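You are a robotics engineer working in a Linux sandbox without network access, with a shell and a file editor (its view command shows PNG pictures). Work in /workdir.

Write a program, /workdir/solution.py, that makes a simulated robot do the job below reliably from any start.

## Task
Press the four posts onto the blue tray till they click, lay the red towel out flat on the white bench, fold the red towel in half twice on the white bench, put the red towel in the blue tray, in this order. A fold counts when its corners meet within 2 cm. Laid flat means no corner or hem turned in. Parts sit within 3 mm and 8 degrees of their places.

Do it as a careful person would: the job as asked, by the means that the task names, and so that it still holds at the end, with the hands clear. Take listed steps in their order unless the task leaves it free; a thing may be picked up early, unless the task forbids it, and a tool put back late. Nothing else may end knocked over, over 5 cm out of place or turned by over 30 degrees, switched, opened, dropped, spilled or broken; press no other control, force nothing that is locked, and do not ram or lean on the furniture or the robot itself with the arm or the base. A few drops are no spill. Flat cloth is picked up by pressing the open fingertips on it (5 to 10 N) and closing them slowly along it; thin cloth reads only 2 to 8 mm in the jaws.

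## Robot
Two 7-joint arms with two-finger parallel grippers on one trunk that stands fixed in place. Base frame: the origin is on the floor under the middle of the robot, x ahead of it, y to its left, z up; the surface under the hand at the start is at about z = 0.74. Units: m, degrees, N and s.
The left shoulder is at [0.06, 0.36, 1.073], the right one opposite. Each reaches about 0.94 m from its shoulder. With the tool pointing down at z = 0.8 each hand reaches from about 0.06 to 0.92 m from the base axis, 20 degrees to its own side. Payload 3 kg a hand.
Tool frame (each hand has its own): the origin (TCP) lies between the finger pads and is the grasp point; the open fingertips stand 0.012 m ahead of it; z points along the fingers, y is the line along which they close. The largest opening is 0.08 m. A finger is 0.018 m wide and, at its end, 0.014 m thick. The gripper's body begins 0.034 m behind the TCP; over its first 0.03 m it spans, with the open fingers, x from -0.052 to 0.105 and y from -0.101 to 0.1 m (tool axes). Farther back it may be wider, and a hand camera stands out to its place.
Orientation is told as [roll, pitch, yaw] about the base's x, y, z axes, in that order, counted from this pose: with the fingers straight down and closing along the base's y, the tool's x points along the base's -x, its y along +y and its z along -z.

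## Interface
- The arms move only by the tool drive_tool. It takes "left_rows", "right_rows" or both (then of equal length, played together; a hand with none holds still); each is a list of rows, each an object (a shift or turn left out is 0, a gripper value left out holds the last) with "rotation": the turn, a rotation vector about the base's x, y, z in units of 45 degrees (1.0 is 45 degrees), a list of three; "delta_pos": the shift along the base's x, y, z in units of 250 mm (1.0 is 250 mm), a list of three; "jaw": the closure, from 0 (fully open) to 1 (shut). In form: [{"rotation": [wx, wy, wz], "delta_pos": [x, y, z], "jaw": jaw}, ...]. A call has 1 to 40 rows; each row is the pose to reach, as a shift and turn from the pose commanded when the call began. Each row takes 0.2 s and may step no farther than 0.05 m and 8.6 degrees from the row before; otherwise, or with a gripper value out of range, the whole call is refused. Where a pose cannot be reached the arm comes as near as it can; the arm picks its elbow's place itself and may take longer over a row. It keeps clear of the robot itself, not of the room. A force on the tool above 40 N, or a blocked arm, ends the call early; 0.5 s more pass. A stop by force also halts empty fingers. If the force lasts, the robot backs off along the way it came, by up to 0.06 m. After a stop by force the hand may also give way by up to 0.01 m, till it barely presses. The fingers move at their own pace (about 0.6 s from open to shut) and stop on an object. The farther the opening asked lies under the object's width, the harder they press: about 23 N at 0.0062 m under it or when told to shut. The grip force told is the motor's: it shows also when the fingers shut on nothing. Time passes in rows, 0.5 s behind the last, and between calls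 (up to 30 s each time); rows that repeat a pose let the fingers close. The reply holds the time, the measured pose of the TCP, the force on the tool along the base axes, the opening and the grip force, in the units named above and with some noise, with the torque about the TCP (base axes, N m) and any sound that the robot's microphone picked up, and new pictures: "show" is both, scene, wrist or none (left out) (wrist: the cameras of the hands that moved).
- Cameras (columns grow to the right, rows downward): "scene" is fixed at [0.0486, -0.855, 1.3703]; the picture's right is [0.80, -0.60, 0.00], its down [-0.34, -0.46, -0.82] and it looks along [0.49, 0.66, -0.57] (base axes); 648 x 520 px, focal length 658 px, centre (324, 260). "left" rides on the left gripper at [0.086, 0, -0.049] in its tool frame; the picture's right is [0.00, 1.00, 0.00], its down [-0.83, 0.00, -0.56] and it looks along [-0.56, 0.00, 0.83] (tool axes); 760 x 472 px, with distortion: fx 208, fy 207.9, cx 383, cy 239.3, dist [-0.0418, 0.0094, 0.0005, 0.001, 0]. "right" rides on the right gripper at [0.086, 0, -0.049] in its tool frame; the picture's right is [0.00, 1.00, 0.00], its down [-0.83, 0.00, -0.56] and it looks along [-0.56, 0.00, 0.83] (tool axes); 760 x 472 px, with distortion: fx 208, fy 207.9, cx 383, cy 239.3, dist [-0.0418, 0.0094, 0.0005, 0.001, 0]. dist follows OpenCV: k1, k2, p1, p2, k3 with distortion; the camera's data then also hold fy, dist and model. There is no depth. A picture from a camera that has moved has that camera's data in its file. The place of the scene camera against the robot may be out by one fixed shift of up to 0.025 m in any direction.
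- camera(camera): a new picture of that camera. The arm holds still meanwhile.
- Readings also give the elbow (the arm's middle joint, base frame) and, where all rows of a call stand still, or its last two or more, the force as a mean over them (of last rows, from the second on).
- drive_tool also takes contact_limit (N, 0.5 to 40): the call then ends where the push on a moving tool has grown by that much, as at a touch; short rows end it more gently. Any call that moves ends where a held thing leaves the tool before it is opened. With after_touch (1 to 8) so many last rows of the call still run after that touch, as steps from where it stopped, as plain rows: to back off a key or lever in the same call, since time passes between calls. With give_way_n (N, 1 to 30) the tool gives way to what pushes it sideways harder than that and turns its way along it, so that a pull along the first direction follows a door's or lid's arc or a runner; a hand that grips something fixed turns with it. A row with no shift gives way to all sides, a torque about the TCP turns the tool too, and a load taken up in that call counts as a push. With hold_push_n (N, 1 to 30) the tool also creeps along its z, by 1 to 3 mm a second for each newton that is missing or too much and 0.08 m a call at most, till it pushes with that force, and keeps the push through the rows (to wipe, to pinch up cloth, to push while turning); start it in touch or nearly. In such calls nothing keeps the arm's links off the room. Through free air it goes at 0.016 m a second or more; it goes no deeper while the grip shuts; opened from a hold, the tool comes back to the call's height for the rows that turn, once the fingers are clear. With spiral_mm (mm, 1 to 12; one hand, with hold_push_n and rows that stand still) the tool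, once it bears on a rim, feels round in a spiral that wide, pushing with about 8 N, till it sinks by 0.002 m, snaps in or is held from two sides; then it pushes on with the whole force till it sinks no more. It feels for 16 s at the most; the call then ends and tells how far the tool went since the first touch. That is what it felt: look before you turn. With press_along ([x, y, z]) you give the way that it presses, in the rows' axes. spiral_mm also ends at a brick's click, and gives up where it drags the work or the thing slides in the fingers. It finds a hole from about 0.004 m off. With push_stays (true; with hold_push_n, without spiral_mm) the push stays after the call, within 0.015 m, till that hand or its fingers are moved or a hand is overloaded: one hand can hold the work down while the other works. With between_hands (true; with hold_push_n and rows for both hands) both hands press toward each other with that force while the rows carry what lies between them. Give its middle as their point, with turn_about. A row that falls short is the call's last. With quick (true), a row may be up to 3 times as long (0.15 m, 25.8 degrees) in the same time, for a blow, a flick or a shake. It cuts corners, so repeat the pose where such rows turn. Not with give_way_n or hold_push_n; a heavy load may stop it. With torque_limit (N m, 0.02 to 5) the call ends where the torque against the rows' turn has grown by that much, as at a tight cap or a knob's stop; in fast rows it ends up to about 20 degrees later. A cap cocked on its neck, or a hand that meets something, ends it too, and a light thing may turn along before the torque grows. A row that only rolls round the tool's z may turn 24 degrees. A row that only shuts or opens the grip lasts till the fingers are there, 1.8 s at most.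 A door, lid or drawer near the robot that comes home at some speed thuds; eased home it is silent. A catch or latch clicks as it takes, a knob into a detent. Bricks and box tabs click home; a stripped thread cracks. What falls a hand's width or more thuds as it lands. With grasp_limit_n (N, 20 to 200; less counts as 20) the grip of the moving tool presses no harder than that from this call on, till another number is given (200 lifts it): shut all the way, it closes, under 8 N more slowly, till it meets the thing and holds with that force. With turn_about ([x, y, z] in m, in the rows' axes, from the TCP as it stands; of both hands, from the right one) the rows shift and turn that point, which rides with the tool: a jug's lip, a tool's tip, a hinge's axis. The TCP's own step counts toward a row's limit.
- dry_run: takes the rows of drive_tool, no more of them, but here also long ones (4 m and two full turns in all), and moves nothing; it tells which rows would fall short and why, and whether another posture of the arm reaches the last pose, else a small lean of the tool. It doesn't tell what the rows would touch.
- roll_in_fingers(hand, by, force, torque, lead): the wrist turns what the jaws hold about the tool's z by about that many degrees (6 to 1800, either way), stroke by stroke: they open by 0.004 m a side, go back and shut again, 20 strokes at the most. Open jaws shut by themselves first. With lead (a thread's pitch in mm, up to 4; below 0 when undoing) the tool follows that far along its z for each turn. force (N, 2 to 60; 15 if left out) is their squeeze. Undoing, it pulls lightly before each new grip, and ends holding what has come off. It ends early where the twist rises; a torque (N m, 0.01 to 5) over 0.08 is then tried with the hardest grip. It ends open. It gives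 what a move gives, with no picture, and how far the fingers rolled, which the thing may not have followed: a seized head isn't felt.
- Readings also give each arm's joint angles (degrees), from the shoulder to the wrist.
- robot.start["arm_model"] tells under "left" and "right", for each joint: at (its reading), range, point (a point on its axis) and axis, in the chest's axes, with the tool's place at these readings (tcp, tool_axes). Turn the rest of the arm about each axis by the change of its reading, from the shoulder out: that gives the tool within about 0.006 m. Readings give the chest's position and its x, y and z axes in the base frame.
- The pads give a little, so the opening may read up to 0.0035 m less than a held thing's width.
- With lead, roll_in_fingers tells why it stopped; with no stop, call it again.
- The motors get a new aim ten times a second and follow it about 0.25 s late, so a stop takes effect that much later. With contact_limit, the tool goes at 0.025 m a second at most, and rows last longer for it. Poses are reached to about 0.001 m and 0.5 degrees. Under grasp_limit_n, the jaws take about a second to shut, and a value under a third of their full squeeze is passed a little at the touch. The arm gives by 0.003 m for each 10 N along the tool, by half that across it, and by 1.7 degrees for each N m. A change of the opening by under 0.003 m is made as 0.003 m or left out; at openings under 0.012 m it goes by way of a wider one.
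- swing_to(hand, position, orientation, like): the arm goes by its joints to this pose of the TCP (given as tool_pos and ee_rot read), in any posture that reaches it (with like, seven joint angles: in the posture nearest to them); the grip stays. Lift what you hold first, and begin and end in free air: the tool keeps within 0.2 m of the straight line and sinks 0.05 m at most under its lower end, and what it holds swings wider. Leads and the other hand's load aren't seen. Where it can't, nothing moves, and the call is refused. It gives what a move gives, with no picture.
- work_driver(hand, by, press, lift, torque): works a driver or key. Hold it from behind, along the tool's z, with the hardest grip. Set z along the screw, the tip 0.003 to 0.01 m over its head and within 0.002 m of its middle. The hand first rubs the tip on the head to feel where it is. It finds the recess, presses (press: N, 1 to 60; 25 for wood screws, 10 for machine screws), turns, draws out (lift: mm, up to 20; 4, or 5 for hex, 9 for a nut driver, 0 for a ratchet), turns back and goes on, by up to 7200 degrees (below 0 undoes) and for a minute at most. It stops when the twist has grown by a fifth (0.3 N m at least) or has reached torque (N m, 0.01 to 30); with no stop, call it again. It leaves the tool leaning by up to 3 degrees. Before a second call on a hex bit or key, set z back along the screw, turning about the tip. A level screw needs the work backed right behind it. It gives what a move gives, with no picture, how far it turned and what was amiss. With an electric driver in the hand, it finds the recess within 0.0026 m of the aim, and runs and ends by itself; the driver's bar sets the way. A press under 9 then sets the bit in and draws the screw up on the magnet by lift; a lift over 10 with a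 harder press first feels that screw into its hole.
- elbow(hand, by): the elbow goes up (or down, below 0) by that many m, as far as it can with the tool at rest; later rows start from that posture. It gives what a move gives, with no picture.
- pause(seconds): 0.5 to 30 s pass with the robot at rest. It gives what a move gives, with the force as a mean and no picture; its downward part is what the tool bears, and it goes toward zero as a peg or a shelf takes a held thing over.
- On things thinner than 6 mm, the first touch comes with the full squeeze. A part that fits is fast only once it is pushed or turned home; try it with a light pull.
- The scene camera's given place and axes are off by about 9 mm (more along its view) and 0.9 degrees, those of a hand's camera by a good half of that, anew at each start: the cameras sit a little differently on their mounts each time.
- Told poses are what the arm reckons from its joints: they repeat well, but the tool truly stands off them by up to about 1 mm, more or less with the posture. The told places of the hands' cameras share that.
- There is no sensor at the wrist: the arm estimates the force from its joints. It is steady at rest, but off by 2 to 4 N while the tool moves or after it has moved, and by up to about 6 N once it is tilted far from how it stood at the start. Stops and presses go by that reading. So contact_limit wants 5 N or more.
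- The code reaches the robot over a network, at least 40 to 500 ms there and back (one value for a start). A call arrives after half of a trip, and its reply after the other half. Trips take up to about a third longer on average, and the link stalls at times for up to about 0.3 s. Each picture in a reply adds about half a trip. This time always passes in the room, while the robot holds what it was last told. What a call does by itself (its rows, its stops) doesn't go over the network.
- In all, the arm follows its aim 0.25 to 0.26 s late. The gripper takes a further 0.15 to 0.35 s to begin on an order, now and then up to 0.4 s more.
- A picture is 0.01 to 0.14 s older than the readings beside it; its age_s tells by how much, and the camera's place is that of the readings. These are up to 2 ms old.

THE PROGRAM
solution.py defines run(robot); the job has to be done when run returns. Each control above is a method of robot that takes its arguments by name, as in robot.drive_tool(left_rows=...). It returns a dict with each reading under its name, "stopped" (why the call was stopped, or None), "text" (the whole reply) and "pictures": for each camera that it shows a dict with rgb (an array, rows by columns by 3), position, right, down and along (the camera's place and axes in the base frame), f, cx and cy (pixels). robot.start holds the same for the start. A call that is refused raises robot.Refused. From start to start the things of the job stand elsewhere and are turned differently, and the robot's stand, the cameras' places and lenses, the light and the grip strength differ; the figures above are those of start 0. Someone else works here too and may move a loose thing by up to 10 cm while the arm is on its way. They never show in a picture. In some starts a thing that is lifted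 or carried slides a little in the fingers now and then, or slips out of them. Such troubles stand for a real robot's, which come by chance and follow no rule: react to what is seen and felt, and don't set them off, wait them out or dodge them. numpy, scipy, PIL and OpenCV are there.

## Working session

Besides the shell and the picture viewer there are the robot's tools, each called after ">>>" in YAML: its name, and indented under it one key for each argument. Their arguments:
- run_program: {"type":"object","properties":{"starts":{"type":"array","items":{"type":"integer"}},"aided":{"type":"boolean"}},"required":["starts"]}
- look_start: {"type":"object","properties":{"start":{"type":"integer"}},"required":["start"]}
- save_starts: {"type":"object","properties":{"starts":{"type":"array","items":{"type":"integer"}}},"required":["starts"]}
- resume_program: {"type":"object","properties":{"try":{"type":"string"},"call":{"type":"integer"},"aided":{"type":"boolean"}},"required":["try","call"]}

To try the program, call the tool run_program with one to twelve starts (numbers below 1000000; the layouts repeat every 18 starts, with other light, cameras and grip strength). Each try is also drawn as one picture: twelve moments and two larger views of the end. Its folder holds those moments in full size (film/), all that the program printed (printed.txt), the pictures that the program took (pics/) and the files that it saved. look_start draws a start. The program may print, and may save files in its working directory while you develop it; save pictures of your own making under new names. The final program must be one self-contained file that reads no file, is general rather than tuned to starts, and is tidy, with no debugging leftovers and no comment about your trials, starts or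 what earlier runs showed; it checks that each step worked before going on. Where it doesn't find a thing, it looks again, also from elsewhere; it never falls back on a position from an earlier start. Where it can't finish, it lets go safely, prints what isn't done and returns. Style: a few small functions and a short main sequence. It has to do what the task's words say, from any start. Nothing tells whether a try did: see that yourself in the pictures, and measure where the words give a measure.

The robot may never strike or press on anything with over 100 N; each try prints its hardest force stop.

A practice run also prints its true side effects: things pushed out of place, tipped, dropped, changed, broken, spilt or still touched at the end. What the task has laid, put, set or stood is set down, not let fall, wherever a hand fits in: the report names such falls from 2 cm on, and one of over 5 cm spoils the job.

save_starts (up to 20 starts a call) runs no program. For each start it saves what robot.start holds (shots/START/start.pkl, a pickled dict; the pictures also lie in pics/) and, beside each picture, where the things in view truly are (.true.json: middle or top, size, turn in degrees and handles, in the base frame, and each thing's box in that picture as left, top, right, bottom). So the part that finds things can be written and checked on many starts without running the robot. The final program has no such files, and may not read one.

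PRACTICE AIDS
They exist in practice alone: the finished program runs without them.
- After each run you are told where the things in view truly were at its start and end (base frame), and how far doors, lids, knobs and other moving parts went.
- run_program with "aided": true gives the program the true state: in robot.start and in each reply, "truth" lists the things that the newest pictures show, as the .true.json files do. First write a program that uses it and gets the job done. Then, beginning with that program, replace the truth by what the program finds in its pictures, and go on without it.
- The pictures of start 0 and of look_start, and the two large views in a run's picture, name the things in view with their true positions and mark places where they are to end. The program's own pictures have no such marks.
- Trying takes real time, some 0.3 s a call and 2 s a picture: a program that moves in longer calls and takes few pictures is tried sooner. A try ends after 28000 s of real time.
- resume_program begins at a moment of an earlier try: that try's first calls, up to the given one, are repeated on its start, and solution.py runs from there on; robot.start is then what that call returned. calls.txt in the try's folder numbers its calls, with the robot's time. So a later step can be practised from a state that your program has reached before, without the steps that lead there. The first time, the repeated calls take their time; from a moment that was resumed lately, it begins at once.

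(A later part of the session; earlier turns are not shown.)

```bash
cd /workdir && ls && cat build.sh && wc -l src/* && cat src/10_core.py
```

```text
build.sh
dev
pics
runs
shots
solution.py
src
start0
v
#!/bin/bash
# usage: build.sh [main file] ; final: build.sh final
cd /workdir
if [ "$1" == final ]; then
  cat src/[1-8]*.py src/90_main.py | grep -v '# DEV$' > solution.py
else
  cat src/[1-8]*.py ${1:-src/90_main.py} > solution.py
fi
python3 -c "import ast;ast.parse(open('solution.py').read())" && wc -l solution.py
  352 src/10_core.py
  233 src/20_vision.py
  224 src/30_posts.py
   77 src/40_outline.py
  192 src/50_cloth.py
  161 src/60_towel.py
 1239 total
"""Fit four posts to a tray, spread a towel, fold it twice and lay it in the tray.

A pose is (x, y, z, yaw, tilt): the TCP's place, the turn about the vertical and the lean about
the line along which the fingers close. Units are m, degrees, N and s.
"""
import itertools
from collections import namedtuple

import cv2
import numpy as np
from scipy.ndimage import minimum_filter1d
from scipy.optimize import least_squares
from scipy.spatial import cKDTree
from scipy.spatial.transform import Rotation
import pickle, time, traceback  # DEV

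BENCH = 0.74
BENCH_DEPTH, BENCH_LEFT = 0.67, 1.01  # its depth, and how far it runs on to the left of the tray
TRAY_HALF = np.array([0.125, 0.165])
TRAY_FLOOR, TRAY_RIM, PIN_TOP = BENCH + 0.005, BENCH + 0.016, BENCH + 0.03
PINS = np.array([(1, 1), (1, -1), (-1, -1), (-1, 1)]) * [0.1147, 0.1547]
POST_LENGTH, POST_RADIUS = 0.055, 0.0102
LEAFLET_HALF, LEAFLET_HEIGHT, LEAFLET_SLOPE = 0.21, 0.27, 57
TOWEL = np.array([0.35, 0.5])
T0 = time.time()  # DEV
def log(*a): print('%4.0f' % (time.time() - T0), *[np.round(x, 4).tolist() if isinstance(x, (np.ndarray, float, np.floating)) else x for x in a], file=open('log.txt', 'a'))  # DEV
def keep(name, thing, n=[0]): n[0] += 1; pickle.dump(thing, open(f'p{n[0]:03d}_{name}.pkl', 'wb')); log('kept', n[0], name)  # DEV


class Unfinished(Exception):
    """A step of the job could not be done."""


# ---------------------------------------------------------------- geometry

def heading(yaw):
    return np.array([np.cos(np.radians(yaw)), np.sin(np.radians(yaw))])


def bearing(vector):
    return np.degrees(np.arctan2(vector[1], vector[0]))


def unit(vector):
    return vector / max(np.linalg.norm(vector), 1e-9)


def wrap(angle):
    return (angle + 180) % 360 - 180


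def spin(yaw):
    """The 2 x 2 matrix of a turn in the bench's plane."""
    return np.column_stack([heading(yaw), heading(yaw + 90)])


def tool_axes(pose, roll=0):
    pose = np.asarray(pose, float)
    angles = np.stack([np.zeros(pose.shape[:-1]) + roll, pose[..., 4], pose[..., 3]], -1)
    return Rotation.from_euler('xyz', angles, degrees=True).as_matrix() * [-1, 1, -1]


def raised(pose, height):
    return np.asarray(pose, float) + [0, 0, height, 0, 0]


def densify(ways, step, turn):
    """Cut ways (count, waypoints, 5) into equally many short steps; the first pose is left out."""
    poses = []
    for a, b in zip(ways.swapaxes(0, 1), ways.swapaxes(0, 1)[1:]):
        need = max(np.linalg.norm((b - a)[:, :3], axis=1).max() / step,
                   np.linalg.norm((b - a)[:, 3:], axis=1).max() / turn, 1)
        count = int(np.ceil(need))
        poses += [a + (b - a) * k / count for k in range(1, count + 1)]
    return np.stack(poses, 1)


# ---------------------------------------------------------------- the arms

# Spheres (x, y, z, radius in the tool's frame) that cover the hand, its camera and the wrist.
HAND = np.array([(0, y, z, r) for y in (-.078, -.04, 0, .04, .078) for z, r in ((-.056, .023), (-.082, .031))]
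                + [(-.04, 0, -.067, .017), (-.04, 0, -.088, .017), (.095, 0, -.069, .019), (.06, 0, -.085, .012),
                   (0, .05, -.13, .045), (0, -.05, -.13, .045), (0, 0, -.15, .055), (0, 0, -.2, .06), (0, 0, -.25, .06)])
CAMERA = np.array([0.086, 0, -0.049])
MAX_OPENING = 0.08
# Postures from which the search for joint angles sets out.
POSTURES = np.array([(-swivel, 25, swivel, 110, twist, 50, roll) for swivel, twist in ((0, 0), (30, -60), (-30, 60), (0, 80), (0, -80))
                     for roll in (-150, -45, 60)], float)


class Arm:
    """One arm: its latest readings, its kinematics and the correction of its camera's mount."""

    def __init__(self, cell, name):
        model, chest = cell.robot.start['arm_model'][name], np.array(cell.robot.start['chest position'])
        self.cell, self.name, self.side = cell, name, 1 if name == 'left' else -1
        self.zero = np.array(model['at'])
        self.low, self.high = np.array(model['range']).T + [[7], [-7]]
        self.low[3], self.high[3], self.low[5] = 38, self.high[3] + 3, -8
        self.points, self.axes = np.array(model['point']) + chest, np.array(model['axis'])
        self.tcp, self.frame = np.array(model['tcp']) + chest, np.array(model['tool_axes']).T
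        self.shoulder = self.points[0, :2]
        self.mount = np.zeros(6)
        self.yaw, self.aim = 0.0, None

    def read(self, what):
        return np.array(self.cell.readings[f'{self.name}_{what}'], float)

    @property
    def pose(self):
        _, tilt, yaw = self.read('ee_rot')
        return np.array([*self.read('tool_pos'), self.yaw + wrap(yaw - self.yaw), tilt])

    @property
    def origin(self):
        """The place and the tool axes that rows count from: those last commanded if known, else those measured."""
        if self.aim is not None and np.linalg.norm((self.aim - self.pose)[:3]) < .005:
            return self.aim[:3], tool_axes(self.aim)
        return self.pose[:3], tool_axes(self.pose, self.read('ee_rot')[0])

    @property
    def other(self):
        return self.cell.right if self is self.cell.left else self.cell.left

    def forward(self, joints):
        """TCPs, tool axes, joint points and joint axes for many sets of joint angles."""
        turn, shift = np.tile(np.eye(3), (len(joints), 1, 1)), np.zeros((len(joints), 3))
        points, axes = [], []
        for point, axis, change in zip(self.points, self.axes, (joints - self.zero).T):
            points.append(turn @ point + shift)
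            axes.append(turn @ axis)
            turn = turn @ Rotation.from_rotvec(np.outer(change, axis), degrees=True).as_matrix()
            shift = points[-1] - turn @ point
        return turn @ self.tcp + shift, turn @ self.frame, np.stack(points, 1), np.stack(axes, 1)

    def inverse(self, poses, joints, rounds=4):
        """Joint angles that reach the poses by the least change from those given; and which poses are reached."""
        wanted = tool_axes(poses)
        for left in range(rounds, -1, -1):
            tcp, frame, points, axes = self.forward(joints)
            twist = Rotation.from_matrix(wanted @ frame.swapaxes(1, 2)).as_rotvec()
            error = np.hstack([poses[:, :3] - tcp, .25 * twist])
            if not left:
                return joints, np.linalg.norm(error, axis=1) < .002
            jacobian = np.concatenate([np.cross(axes, tcp[:, None] - points), .25 * axes], 2)
            change = jacobian @ np.linalg.solve(jacobian.swapaxes(1, 2) @ jacobian + 2e-4 * np.eye(6), error[..., None])
            change = np.degrees(change[..., 0])
            joints = np.clip(joints + change / np.maximum(1, np.abs(change).max(1)[:, None] / 25), self.low, self.high)

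    def spheres(self, joints, opening):
        """Centres and radii of spheres round the fingers, the hand and the forearm."""
        fingers = [(0, side * (opening / 2 + out), z, r) for side in (-1, 1)
                   for out, z, r in ((.007, .001, .009), (.012, -.02, .012))]
        hand = np.vstack([fingers, HAND])
        tcp, frame, points, axes = self.forward(joints)
        wrist, elbow, across = points[:, 5], points[:, 3], .07 * axes[:, 5]
        links = [wrist, wrist + across, wrist - across, .7 * wrist + .3 * elbow, .35 * wrist + .65 * elbow, elbow]
        centres = np.hstack([tcp[:, None] + hand[:, :3] @ frame.swapaxes(1, 2), np.stack(links, 1)])
        return centres, np.r_[hand[:, 3], .085, .075, .075, .1, .09, .11]

    def discomfort(self, joints, opening, margin=.001, alone=False):
        """How near postures come to things and to the joints' limits: infinite where the arm would touch."""
        centres, radii = self.spheres(joints, opening)
        gaps = self.cell.clearance(centres) - radii
        if not alone:
            others, sizes = self.other.spheres(self.other.read('joint angles')[None], MAX_OPENING)
            gaps = np.minimum(gaps, (np.linalg.norm(centres[:, :, None] - others, axis=3) - sizes).min(2) - radii - .02)
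        slack = np.minimum(joints - self.low, self.high - joints).min(1)
        strain = np.maximum(0, 1 - slack / 25) + np.maximum(0, np.abs(joints[:, 2]) / 40 - .5)
        strain += np.maximum(0, 1 - gaps[:, 4:14].min(1) / .03) + 2 * np.maximum(0, 1 - gaps[:, 18:].min(1) / .05)
        return np.where(gaps.min(1) > margin, strain, np.inf)

    def rate(self, ways, joints, opening=MAX_OPENING, alone=False):
        """The worst discomfort along each way, begun in its own posture; infinite where the arm can't follow."""
        costs, joints = np.zeros(len(ways)), joints.copy()
        for poses in densify(ways, .04, 12).swapaxes(0, 1):
            alive = np.isfinite(costs)
            if alive.any():
                joints[alive], reached = self.inverse(poses[alive], joints[alive])
                here = np.where(reached, self.discomfort(joints[alive], opening, alone=alone), np.inf)
                costs[alive] = np.maximum(costs[alive], here)
        return costs

    def rate_swings(self, postures):
        """The cost of going by the joints from the present posture to each of others."""
        start, costs = self.read('joint angles'), np.zeros(len(postures))
        ends = self.forward(np.vstack([start, postures]))[0]
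        for part in np.arange(.1, .95, .1):
            joints = start + part * (postures - start)
            tcp = self.forward(joints)[0]
            astray = np.linalg.norm(tcp - (1 - part) * ends[0] - part * ends[1:], axis=1) > .18
            astray |= tcp[:, 2] < np.minimum(ends[0, 2], ends[1:, 2]) - .04
            costs[astray | np.isinf(self.discomfort(joints, MAX_OPENING, margin=.02))] = np.inf
        return costs + np.abs(postures - start).max(1) / 200

    def plan(self, ways, extra=0, swing=True, worst=4, count=4, **options):
        """Postures in which to begin some of the ways, as (cost, posture, way), the best first."""
        ways = np.array([[way[0], *way] for way in ways], float)
        extra = np.repeat(np.zeros(len(ways)) + extra, len(POSTURES))
        ways, seeds = np.repeat(ways, len(POSTURES), 0), np.tile(POSTURES, (len(ways), 1))
        seeds[:, 0] -= self.side * bearing((ways[:, 0, :2] - self.shoulder).T)
        postures, reached = self.inverse(ways[:, 0], seeds, rounds=20)
        costs = np.where(reached, extra, np.inf)
        if reached.any():
            costs[reached] += self.rate(ways[reached], postures[reached], **options)
        good = costs - extra < worst
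        costs[~good] = np.inf
        if good.any() and swing:
            costs[good] += self.rate_swings(postures[good])
        log('plan', self.name, len(ways), reached.sum(), good.sum(), np.isfinite(costs).sum(), costs.min(), 'q', postures[costs.argmin()].round())  # DEV
        return [(costs[k], postures[k], ways[k, 1:]) for k in np.argsort(costs)[:count] if np.isfinite(costs[k])]

    def swing(self, ways, **options):
        """Swing to the first pose of the handiest of several ways, and return that way; or None."""
        way = self.take_up(self.plan(ways, **options))
        if way is None and self.pose[2] < 1.04 and self.plan(ways, swing=False, **options):
            self.park()
            way = self.take_up(self.plan(ways, **options))
        return way

    def take_up(self, plans):
        for _, posture, way in plans:
            try:
                reply = self.cell.call('swing_to', hand=self.name, position=way[0, :3].tolist(), like=posture.tolist(),
                                       orientation=[0.0, float(way[0, 4]), float(wrap(way[0, 3]))])
            except self.cell.robot.Refused as e:  # DEV
                log('REFUSED', e); continue  # DEV
            except self.cell.robot.Refused:
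                continue
            self.yaw, self.aim = way[0, 3], None if reply['stopped'] else way[0]
            return None if reply['stopped'] else way
        return None

    def park(self):
        """Take the hand up and to its own side of the work."""
        home = np.array([.42, self.cell.tray[1] + (.72 if self.side > 0 else -.05), 1.05, 0, 15])
        if np.linalg.norm((self.pose - home)[:3]) < .01 or self.take_up(self.plan([[home]])) is not None:
            return
        self.move([[*self.pose[:2], max(1, self.pose[2]), self.pose[3], 15]])
        if self.take_up(self.plan([[home]]) + self.plan([[home]], swing=False)) is None:
            raise Unfinished(f'the {self.name} hand could not be moved aside')

    def move(self, way, **options):
        return self.cell.drive({self: way}, **options)

    def set_jaws(self, openings, **options):
        rows = [{'jaw': float(1 - opening / MAX_OPENING)} for opening in openings]
        return self.cell.call('drive_tool', **{f'{self.name}_rows': rows}, **options)

    def look(self):
        picture = self.cell.call('camera', camera=self.name)['pictures'][self.name]
        keep(self.name, (picture, self.cell.readings.get('truth'), self.mount, self.pose))  # DEV
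        return View(picture, self.mount)

    def look_at(self, spot, distance, yaws=(0,), tilts=(15, 0, -15, -30)):
        """A picture of a spot on the bench, from as steep above as the arm can manage; or None."""
        ways, extra = [], []
        for yaw, tilt in itertools.product(yaws, tilts):
            axes = tool_axes([0, 0, 0, yaw, tilt])
            eye = np.array([*spot, BENCH]) - distance * axes @ [-.36, 0, .93]
            ways.append([(*(eye - axes @ CAMERA), yaw, tilt)])
            extra.append((tilts[0] - tilt) / 15)
        return None if self.swing(ways, extra=extra) is None else self.look()


class Cell:
    """The robot and what is known of the things round it."""

    def __init__(self, robot):
        self.robot, self.readings = robot, dict(robot.start)
        self.left, self.right = Arm(self, 'left'), Arm(self, 'right')
        self.tray = self.leaflet = self.heap = self.front = self.end = None
        self.loose, self.fitted = [], []

    def call(self, control, **arguments):
        reply = getattr(self.robot, control)(**arguments)
        self.readings.update(reply)
        if reply.get('stopped') or 'hold_push_n' in arguments:
            self.left.aim = self.right.aim = None
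        if control != 'camera':  # DEV
            for arm in (self.left, self.right):  # DEV
                if f'{arm.name}_rows' in arguments or arguments.get('hand') == arm.name: log('  t', reply['time_s'], arm.name, arm.pose, 'F', arm.read('ft_force'), 'w', arm.read('grip_width'), arm.read('grip_force'), 'q', arm.read('joint angles').round())  # DEV
            extra = [l for l in reply['text'].split('\n') if not l.startswith(('left', 'right', 'chest', 'time_s'))]  # DEV
            if extra: log('     ', extra)  # DEV
        return reply

    def drive(self, ways, speed=.22, opening=None, ease=0, **options):
        """Move one arm or both through their waypoints, eased over so many rows; stops early where a call is stopped."""
        arms = list(ways)
        paths = densify(np.array([[arm.pose, *ways[arm]] for arm in arms], float), speed * .2, 8)
        while True:
            turned = np.abs(paths[:, :40 - ease, 3] - [[arm.pose[3]] for arm in arms]).max(0)
            count = max(1, np.cumprod(turned < 160).sum())
            rows = {}
            for arm, path in zip(arms, paths[:, :count]):
                place, axes = arm.origin
                padded = np.vstack([*[arm.pose] * ease, path, *[path[-1]] * ease])
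                path = np.mean([padded[lag:lag + count + ease] for lag in range(ease + 1)], 0)
                turns = Rotation.from_matrix(tool_axes(path) @ axes.T).as_rotvec(degrees=True) / 45
                shifts = (path[:, :3] - place) / .25
                jaw = {} if opening is None else {'jaw': float(1 - opening / MAX_OPENING)}
                rows[f'{arm.name}_rows'] = [{'delta_pos': s.tolist(), 'rotation': t.tolist(), **jaw}
                                            for s, t in zip(shifts, turns)]
                arm.yaw, arm.aim = (arm.pose[3] + path[-1, 3]) / 2, None if arm.aim is None else path[-1]
            reply = self.call('drive_tool', **rows, **options)
            for arm in arms:
                arm.yaw = arm.pose[3]
            paths = paths[:, count:]
            if reply['stopped'] or not paths.shape[1]:
                return reply
            if any(np.linalg.norm(path[0, :3] - arm.pose[:3]) > .049 for arm, path in zip(arms, paths)):
                return {**reply, 'stopped': 'the arm fell short'}

    def pins(self):
        return self.tray[:2] + PINS @ spin(self.tray[2]).T

    def beside_tray(self, spots):
        """How far spots lie outside the tray's outline (below 0 inside)."""
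        return (np.abs((spots - self.tray[:2]) @ spin(self.tray[2])) - TRAY_HALF).max(-1)

    def before_leaflet(self, spots, z):
        if self.leaflet is None:
            return np.ones(spots.shape[:-1])
        behind, aside = np.moveaxis((spots - self.leaflet[:2]) @ spin(self.leaflet[2]), -1, 0)
        up, out = heading(LEAFLET_SLOPE)
        beyond = np.maximum(np.abs(aside) - LEAFLET_HALF, z - BENCH - LEAFLET_HEIGHT)
        return np.maximum(up * (z - BENCH) - out * behind, beyond) - .004

    def from_heap(self, spots):
        return self.heap.query(spots)[0] if self.heap else np.ones(spots.shape[:-1])

    def clearance(self, points):
        """Distance of points from the bench, the walls and the rigid things on the bench."""
        spots, z = points[..., :2], points[..., 2]
        gaps = [z - BENCH, self.before_leaflet(spots, z), np.hypot(self.from_heap(spots), np.maximum(z - BENCH - .02, 0))]
        for arm in (self.left, self.right):
            gaps.append(np.hypot(np.linalg.norm(spots - arm.shoulder, axis=-1), np.maximum(z - 1.1, 0)) - .115)
        if self.front is not None:
            gaps += [self.front + BENCH_DEPTH - spots[..., 0], self.end - spots[..., 1]]
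        if self.tray is not None:
            outside = self.beside_tray(spots)
            gaps += [np.hypot(np.maximum(np.abs(outside + .002) - .002, 0), np.maximum(z - TRAY_RIM, 0)),
                     np.maximum(outside, z - TRAY_FLOOR)]
            for index, pin in enumerate(self.pins()):
                top, radius = (TRAY_RIM + .047, .011) if index in self.fitted else (PIN_TOP - .008, .009)
                gaps.append(np.hypot(np.linalg.norm(spots - pin, axis=-1), np.maximum(z - top, 0)) - radius)
        for post in self.loose:
            along, across = np.moveaxis((spots - post[:2]) @ spin(post[2]), -1, 0)
            gaps.append(np.sqrt(np.maximum(np.abs(along) - .02, 0) ** 2 + across ** 2 + (z - BENCH - .01) ** 2) - .011)
        return np.minimum.reduce(gaps)
```

```bash
cd /workdir && cat src/40_outline.py src/50_cloth.py
```

```text
# ---------------------------------------------------------------- seeing the towel

PIXEL = 0.0015
Corner = namedtuple('Corner', 'tip outward blunt merit')


class Outline:
    """The towel as a picture from a hand's camera shows it from above: its rim and the corners of that."""

    def __init__(self, cell, view, z=BENCH + .004):
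        self.origin = np.array([cell.front - .04, cell.tray[1] - .2])
        grid = level_grid(self.origin[0] + np.arange(0, BENCH_DEPTH + .04, PIXEL), np.arange(self.origin[1], cell.end, PIXEL), z)
        r, g, b = np.moveaxis(view.sample(grid), -1, 0) + .01
        pixels = view.pixels(grid)
        fingers = (pixels[..., 1] > 300) & (np.abs(pixels[..., 0] - view.lens[0, 2]) < 190)
        seen = (g > 1) & ~fingers & (view.eye[2] - z > .3 * np.linalg.norm(grid - view.eye, axis=-1))
        redness = cv2.GaussianBlur(np.log(r / g), (0, 0), 1)
        redness -= np.percentile(redness[seen & (b < 1.2 * r) & (g > .6 * np.median(g[seen]))], 30)
        cloth = (seen & (redness > .15) & (b > .72 * g) & (cell.before_leaflet(grid[..., :2], z) > 0)).astype(np.uint8)
        cloth = cv2.morphologyEx(cloth, cv2.MORPH_OPEN, np.ones((2, 2)), anchor=(0, 0), borderValue=0)
        cloth = cv2.morphologyEx(np.pad(cloth, 10), cv2.MORPH_CLOSE, cv2.getStructuringElement(cv2.MORPH_ELLIPSE, (17, 17)))
        rims = cv2.findContours(cloth[10:-10, 10:-10], cv2.RETR_EXTERNAL, cv2.CHAIN_APPROX_NONE)[0]
        rim = max(rims, key=cv2.contourArea, default=np.zeros((1, 1, 2), np.int32))
        inside = cv2.drawContours(np.zeros(seen.shape, np.uint8), [rim], 0, 1, cv2.FILLED)
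        self.area, self.rim = cv2.contourArea(rim) * PIXEL ** 2, self.origin + PIXEL * rim[:, 0, ::-1]
        self.middle = self.origin + PIXEL * np.argwhere(inside).mean(0)
        self.cut = cv2.erode(seen.astype(np.uint8), np.ones((9, 9)))[rim[:, 0, 1], rim[:, 0, 0]] == 0
        slopes = np.gradient(cv2.GaussianBlur(np.clip(redness, 0, .6), (0, 0), 1.5))
        self.stripes = (slopes[0] + 1j * slopes[1]) * cv2.erode(inside, np.ones((9, 9)))
        self.corners = self.find_corners() if self.area > .003 else []

    def weave(self, spot):
        """Four times the stripes' direction near a spot, as a complex number that is longer the more they agree."""
        low = np.maximum(((spot - self.origin - .033) / PIXEL).astype(int), 0)
        slopes = self.stripes[low[0]:low[0] + 44, low[1]:low[1] + 44]
        return (np.abs(slopes) * np.exp(4j * np.angle(slopes))).sum() / (np.abs(slopes).sum() + 1e-6)

    def find_corners(self):
        """The rim's corners. Merit is near 1 for square ones along the stripes, as the towel's own are if they lie free."""
        closed = np.vstack([self.rim, self.rim[:1]])
        lengths = np.r_[0, np.cumsum(np.linalg.norm(np.diff(closed, axis=0), axis=1))]
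        rim = np.column_stack([np.interp(np.arange(0, lengths[-1], .002), lengths, part) for part in closed.T])
        ahead, behind = (np.roll(rim, shift, 0) - rim for shift in (-18, 18))
        angles = (bearing(behind.T) - bearing(ahead.T)) % 360
        corners = []
        for k in np.flatnonzero((angles < 130) & (angles == minimum_filter1d(angles, 31, mode='wrap'))):
            sides = [np.take(rim, k + way * np.arange(5, 24), 0, mode='wrap') for way in (1, -1)]
            ways = [unit(side[-6:].mean(0) - side[:6].mean(0)) for side in sides]
            meeting = np.linalg.lstsq(np.column_stack([ways[0], -ways[1]]), sides[1].mean(0) - sides[0].mean(0), rcond=None)[0]
            tip = sides[0].mean(0) + meeting[0] * ways[0]
            blunt = np.linalg.norm(tip - rim[k])
            outward, angle = bearing(-ways[0] - ways[1]), abs(wrap(bearing(ways[1]) - bearing(ways[0])))
            weave = -(self.weave(rim[k] - .04 * heading(outward)) * np.exp(-4j * np.radians(outward))).real
            if not self.cut[np.linalg.norm(self.rim - rim[k], axis=1) < .02].any():
                merit = max(0, .5 + 1.3 * weave - max(abs(angle - 83) - 12, 0) / 50 - 25 * max(blunt - .005, 0))
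                corners.append(Corner(rim[k] + (tip - rim[k]) * min(1, .005 / (blunt + 1e-6)), outward, blunt, merit))
        return corners

    def corner_near(self, spot, outward, within):
        """The corner nearest to a spot that points about that way; or None."""
        fitting = [corner for corner in self.corners
                   if np.linalg.norm(corner.tip - spot) < within and abs(wrap(corner.outward - outward)) < 40]
        return min(fitting, key=lambda corner: np.linalg.norm(corner.tip - spot), default=None)

    def as_rectangle(self, size, slack):
        """The four corners, counterclockwise from a short side on, if the towel lies as a rectangle of this size."""
        middle, length, width, yaw = box_round(self.rim)
        corners = [self.corner_near(middle + spin(yaw) @ (signs * [length, width] / 2), yaw + bearing(signs), .06)
                   for signs in np.array([(1, -1), (1, 1), (-1, 1), (-1, -1)])]
        if None in corners:
            return None
        tips = np.array([corner.tip for corner in corners])
        sides = np.linalg.norm(np.roll(tips, -1, 0) - tips, axis=1)
        log('RECT', sides, self.area / np.prod(size), np.array([c.blunt for c in corners]))  # DEV
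        return corners if np.abs(sides - np.tile(size, 2)).max() < slack and self.area > (1 - 4 * slack) * np.prod(size) else None


# ---------------------------------------------------------------- handling cloth

PINCH_Z, HOVER = BENCH + 0.016, 0.11
# How far inside a corner the TCP stands, how wide the jaws open, and the least that they read on all layers.
# Fingers that start on the cloth take its top layer only; those that start beside it scoop up all layers.
Pinch = namedtuple('Pinch', 'inset opening least')
TOP_LAYER, ONE_LAYER = Pinch(.02, .04, .0007), Pinch(.021, .054, .0007)
TWO_LAYERS, FOUR_LAYERS = Pinch(.031, .072, .003), Pinch(.022, .06, .006)
# Ways to set a hand on a corner: its turn from the corner's direction, its added tilt, and their cost.
ANY_WAY = [(flip + skew, 0, abs(skew) / 25) for flip in (0, 180) for skew in (0, -30, 30, -60, 60)]
CAMERA_OUT = [(180, 0, 0), (180, -10, .3), (180, -20, .8), (180, 10, .5)]
ALONG_EDGE = [(90, 0, 0), (-90, 0, 0)]


def leaning(arm, spot, height, yaw):
    """A pose whose fingers lean outward where the arm is stretched, and inward where it is cramped."""
    reach = spot - arm.shoulder
    far, most = np.hypot(np.linalg.norm(reach), height - .1), 22 + 80 * height
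    lean = 250 * (far - np.clip(far, .36, .68)) * unit(reach) @ heading(yaw)
    return np.array([*spot, PINCH_Z + height, yaw, -np.clip(lean, -most, most)])


def above(arm, pose, middle):
    """A pose to hover over a grip, drawn away from the other hand and toward where the arm is at ease."""
    reach = pose[:2] + .03 * unit(np.round(pose[:2] - middle[:2], 2)) - arm.shoulder
    return np.array([*(arm.shoulder + unit(reach) * np.clip(np.linalg.norm(reach), .38, .82)), PINCH_Z + HOVER, *pose[3:]])


# A station (x, y, height, facing) places the middle between the hands and turns the held edge to face a way.
# Steps (back, height) lead to the station at which the towel is let go.

def trailing(length):
    """Steps that let a hanging towel down, its free hem first, and draw it out flat."""
    return [(length + .075, length + .03), (length + .035, length - .015), (.045, .012), (0, .004)]


def doubling(length):
    """Steps that lay the lower half of a hanging towel out backward, and bring the held edge forward over it."""
    return [(-.09, length + .02), (-.05, length - .02), (.005, length - .05), (length / 2 + .005, length / 2 - .025),
            (.1, .105), (0, .008)]


def course(start, end, steps, drift):
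    """The stations from a grip on the bench up, round and through the steps; the sixth is the first step."""
    lay = np.array([(*(end[:2] - back * heading(end[3])), height, end[3]) for back, height in steps])
    lifted = (*(start[:2] + drift * (lay[0] - start)[:2]), lay[0, 2], start[3])
    return np.array([start + [0, 0, .04, 0], *np.linspace(lifted, lay[0], 5), *lay[1:]])


def carried(arm, grip, start, stations):
    """The poses of a hand that has a grip at one station and keeps it through others."""
    added = np.array([0, 0, 0, 0, grip[4] - leaning(arm, grip[:2], 0, grip[3])[4]])
    return [leaning(arm, [x, y] + spin(facing - start[3]) @ (grip - added)[:2] - spin(facing - start[3]) @ start[:2],
                    height, grip[3] + facing - start[3]) + added for x, y, height, facing in stations]


def keep_apart(plans):
    """Whether two arms stay clear of each other when they follow their plans together."""
    paths = densify(np.array([[way[0], *way] for _, _, way in plans.values()]), .05, 15)
    bodies = []
    for (arm, (_, posture, _)), path in zip(plans.items(), paths):
        joints = [posture[None]]
        for pose in path:
            joints.append(arm.inverse(pose[None], joints[-1])[0])
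        bodies.append(arm.spheres(np.vstack(joints), .04))
    (ours, radii), (theirs, sizes) = bodies
    return (np.linalg.norm(ours[:, :, None] - theirs[:, None], axis=3) - radii[:, None] - sizes).min() > .012


def plan_together(choices, opening):
    """From each arm's (ways, extra costs), the cheapest plans that go together; or None."""
    plans = []
    for arm, (ways, extra) in choices.items():
        found = arm.plan(ways, extra, swing=False, opening=opening, alone=True, count=60)
        plans.append(list({(way.tobytes(), *np.round(posture[:5] / 30)): (cost, posture, way)
                           for cost, posture, way in found[::-1]}.values()))
        if not found:
            return None
    for both in sorted(itertools.product(*plans), key=lambda both: sum(plan[0] for plan in both))[:40]:
        if len(both) == 1 or keep_apart(dict(zip(choices, both))):
            return dict(zip(choices, both))
    return None


class Hold:
    """One hand or two at corners of the towel, and the course along which they are to carry it."""

    def __init__(self, cell, corners, facing, pinch):
        self.cell, self.corners, self.pinch = cell, corners, pinch
        self.spots = {arm: corner.tip - pinch.inset * heading(corner.outward) for arm, corner in corners.items()}
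        self.start = np.array([*np.mean(list(self.spots.values()), 0), 0, facing])
        self.stations = self.plans = self.grips = None

    def plan(self, end, steps, styles, drift=.4):
        """Find postures in which the hands can follow the steps to a station. Tells whether there are any."""
        self.stations, choices = course(self.start, end, steps, drift), {}
        for arm, spot in self.spots.items():
            ways = []
            for turn, tilt, _ in styles:
                grip = leaning(arm, spot, 0, self.corners[arm].outward + turn) + [0, 0, 0, 0, tilt]
                poses = carried(arm, grip, self.start, self.stations)
                ways.append([above(arm, grip, self.start), grip, *poses, above(arm, poses[-1], end)])
            choices[arm] = ways, [cost for _, _, cost in styles]
        self.plans = plan_together(choices, self.pinch.opening)
        log('HOLD', [a.name for a in self.spots], self.start, end, self.plans and np.array([p[0] for p in self.plans.values()]))  # DEV
        return self.plans is not None

    def hover(self):
        """Swing the hands over their corners. Tells whether they got there."""
        for arm, plan in sorted(self.plans.items(), key=lambda item: -item[0].side):
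            if arm.other not in self.plans:
                arm.other.park()
            if np.isinf(arm.rate_swings(plan[1][None])[0]):
                arm.park()
            if np.isinf(arm.rate_swings(plan[1][None])[0]) or arm.take_up([plan]) is None:
                return False
        return True

    def aim(self, arm, skew):
        """The grip on a hand's corner as a close look shows it; None if the towel has been moved."""
        corner, planned, seen = self.corners[arm], self.plans[arm][2][1], Outline(self.cell, arm.look())
        tip = (seen.corner_near(corner.tip, corner.outward, .03) or corner).tip
        log('AIM', arm.name, skew, tip - corner.tip, np.linalg.norm(seen.rim - tip, axis=1).min())  # DEV
        if np.linalg.norm(seen.rim - tip, axis=1).min() > .015:
            return None
        self.corners[arm] = corner._replace(tip=tip)
        return np.array([*(tip - self.pinch.inset * heading(corner.outward + skew)), planned[2], planned[3] + skew, planned[4]])

    def work_jaws(self, arms, openings, **options):
        rows = [{'jaw': float(1 - opening / MAX_OPENING)} for opening in openings]
        self.cell.call('drive_tool', **{f'{arm.name}_rows': rows for arm in arms}, **options)

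    def holds(self, arm):
        return self.pinch.least < arm.read('grip_width') < .02

    def take(self):
        """Press the open fingertips down and close them along the bench; a hand that misses tries again, turned a little."""
        waiting, opening = list(self.plans), self.pinch.opening
        for skew in (0, 20, -20, 10) if self.hover() else ():
            grips = {arm: self.aim(arm, skew) for arm in waiting}
            if any(grip is None for grip in grips.values()):
                break
            self.cell.drive({arm: [raised(grip, .035)] for arm, grip in grips.items()}, opening=opening)
            self.cell.drive({arm: [raised(grip, .006)] for arm, grip in grips.items()}, speed=.08)
            self.work_jaws(grips, [opening] * 5 + [*np.linspace(opening, 0, 8), 0], hold_push_n=7)
            if any(arm.read('grip_force') < 15 for arm in grips):
                self.work_jaws(grips, [0, 0])
            self.cell.drive({arm: [raised(grip, .012)] for arm, grip in grips.items()}, speed=.06)
            log('PINCH', [a.name for a in grips], np.array([a.read('grip_width') for a in grips]))  # DEV
            waiting = [arm for arm in self.plans if not self.holds(arm)]
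            if not waiting:
                self.grips = {arm: np.array([*arm.pose[:2], *plan[2][1, 2:]]) for arm, plan in self.plans.items()}
                self.settle_grips()
                return True
            self.let_go(waiting, press=False)
        self.let_go([arm for arm in self.plans if arm not in waiting], press=False)
        return False

    def settle_grips(self, slack=.003):
        """Centre the grips on the first station, as far apart as the hands now stand."""
        span = np.linalg.norm(np.ptp([arm.pose[:2] for arm in self.grips], axis=0))
        for arm, grip in self.grips.items():
            grip[:2] = self.start[:2] + unit(self.spots[arm] - self.start[:2]) * (span - slack) / 2

    def poses(self, stations):
        return {arm: carried(arm, grip, self.start, stations) for arm, grip in self.grips.items()}

    def follow(self, ways, speed=.16):
        """Move without setting the towel swinging, and go on to the end if it slips. Tells whether it is still held."""
        if self.cell.drive(ways, speed=speed, ease=5)['stopped']:
            self.cell.drive({arm: poses[-1:] for arm, poses in ways.items()}, speed=speed)
        return all(map(self.holds, ways))

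    def stretch(self):
        """Draw the hanging towel taut between the hands."""
        left, right = self.cell.left, self.cell.right
        apart = right.pose[:2] + .58 * unit(left.pose[:2] - right.pose[:2])
        left.move([[*apart, *left.pose[2:]]], speed=.025, contact_limit=7)
        self.settle_grips(.008)
        log('SPAN', np.linalg.norm(left.pose[:2] - right.pose[:2]))  # DEV

    def let_go(self, arms, press=True):
        """Open the jaws, pressing lightly to smooth the pleat, and lift the hands off."""
        if arms and press:
            self.work_jaws(arms, [0] * 5 + [*np.linspace(.012, self.pinch.opening - .012, 6)], hold_push_n=3)
        elif arms:
            self.cell.drive({arm: [raised(arm.pose, -.004)] for arm in arms}, opening=self.pinch.opening)
        if arms:
            middle = np.mean([arm.pose for arm in self.plans], 0)
            self.cell.drive({arm: [raised(arm.pose, .035), above(arm, arm.pose, middle)] for arm in arms}, speed=.12)
```

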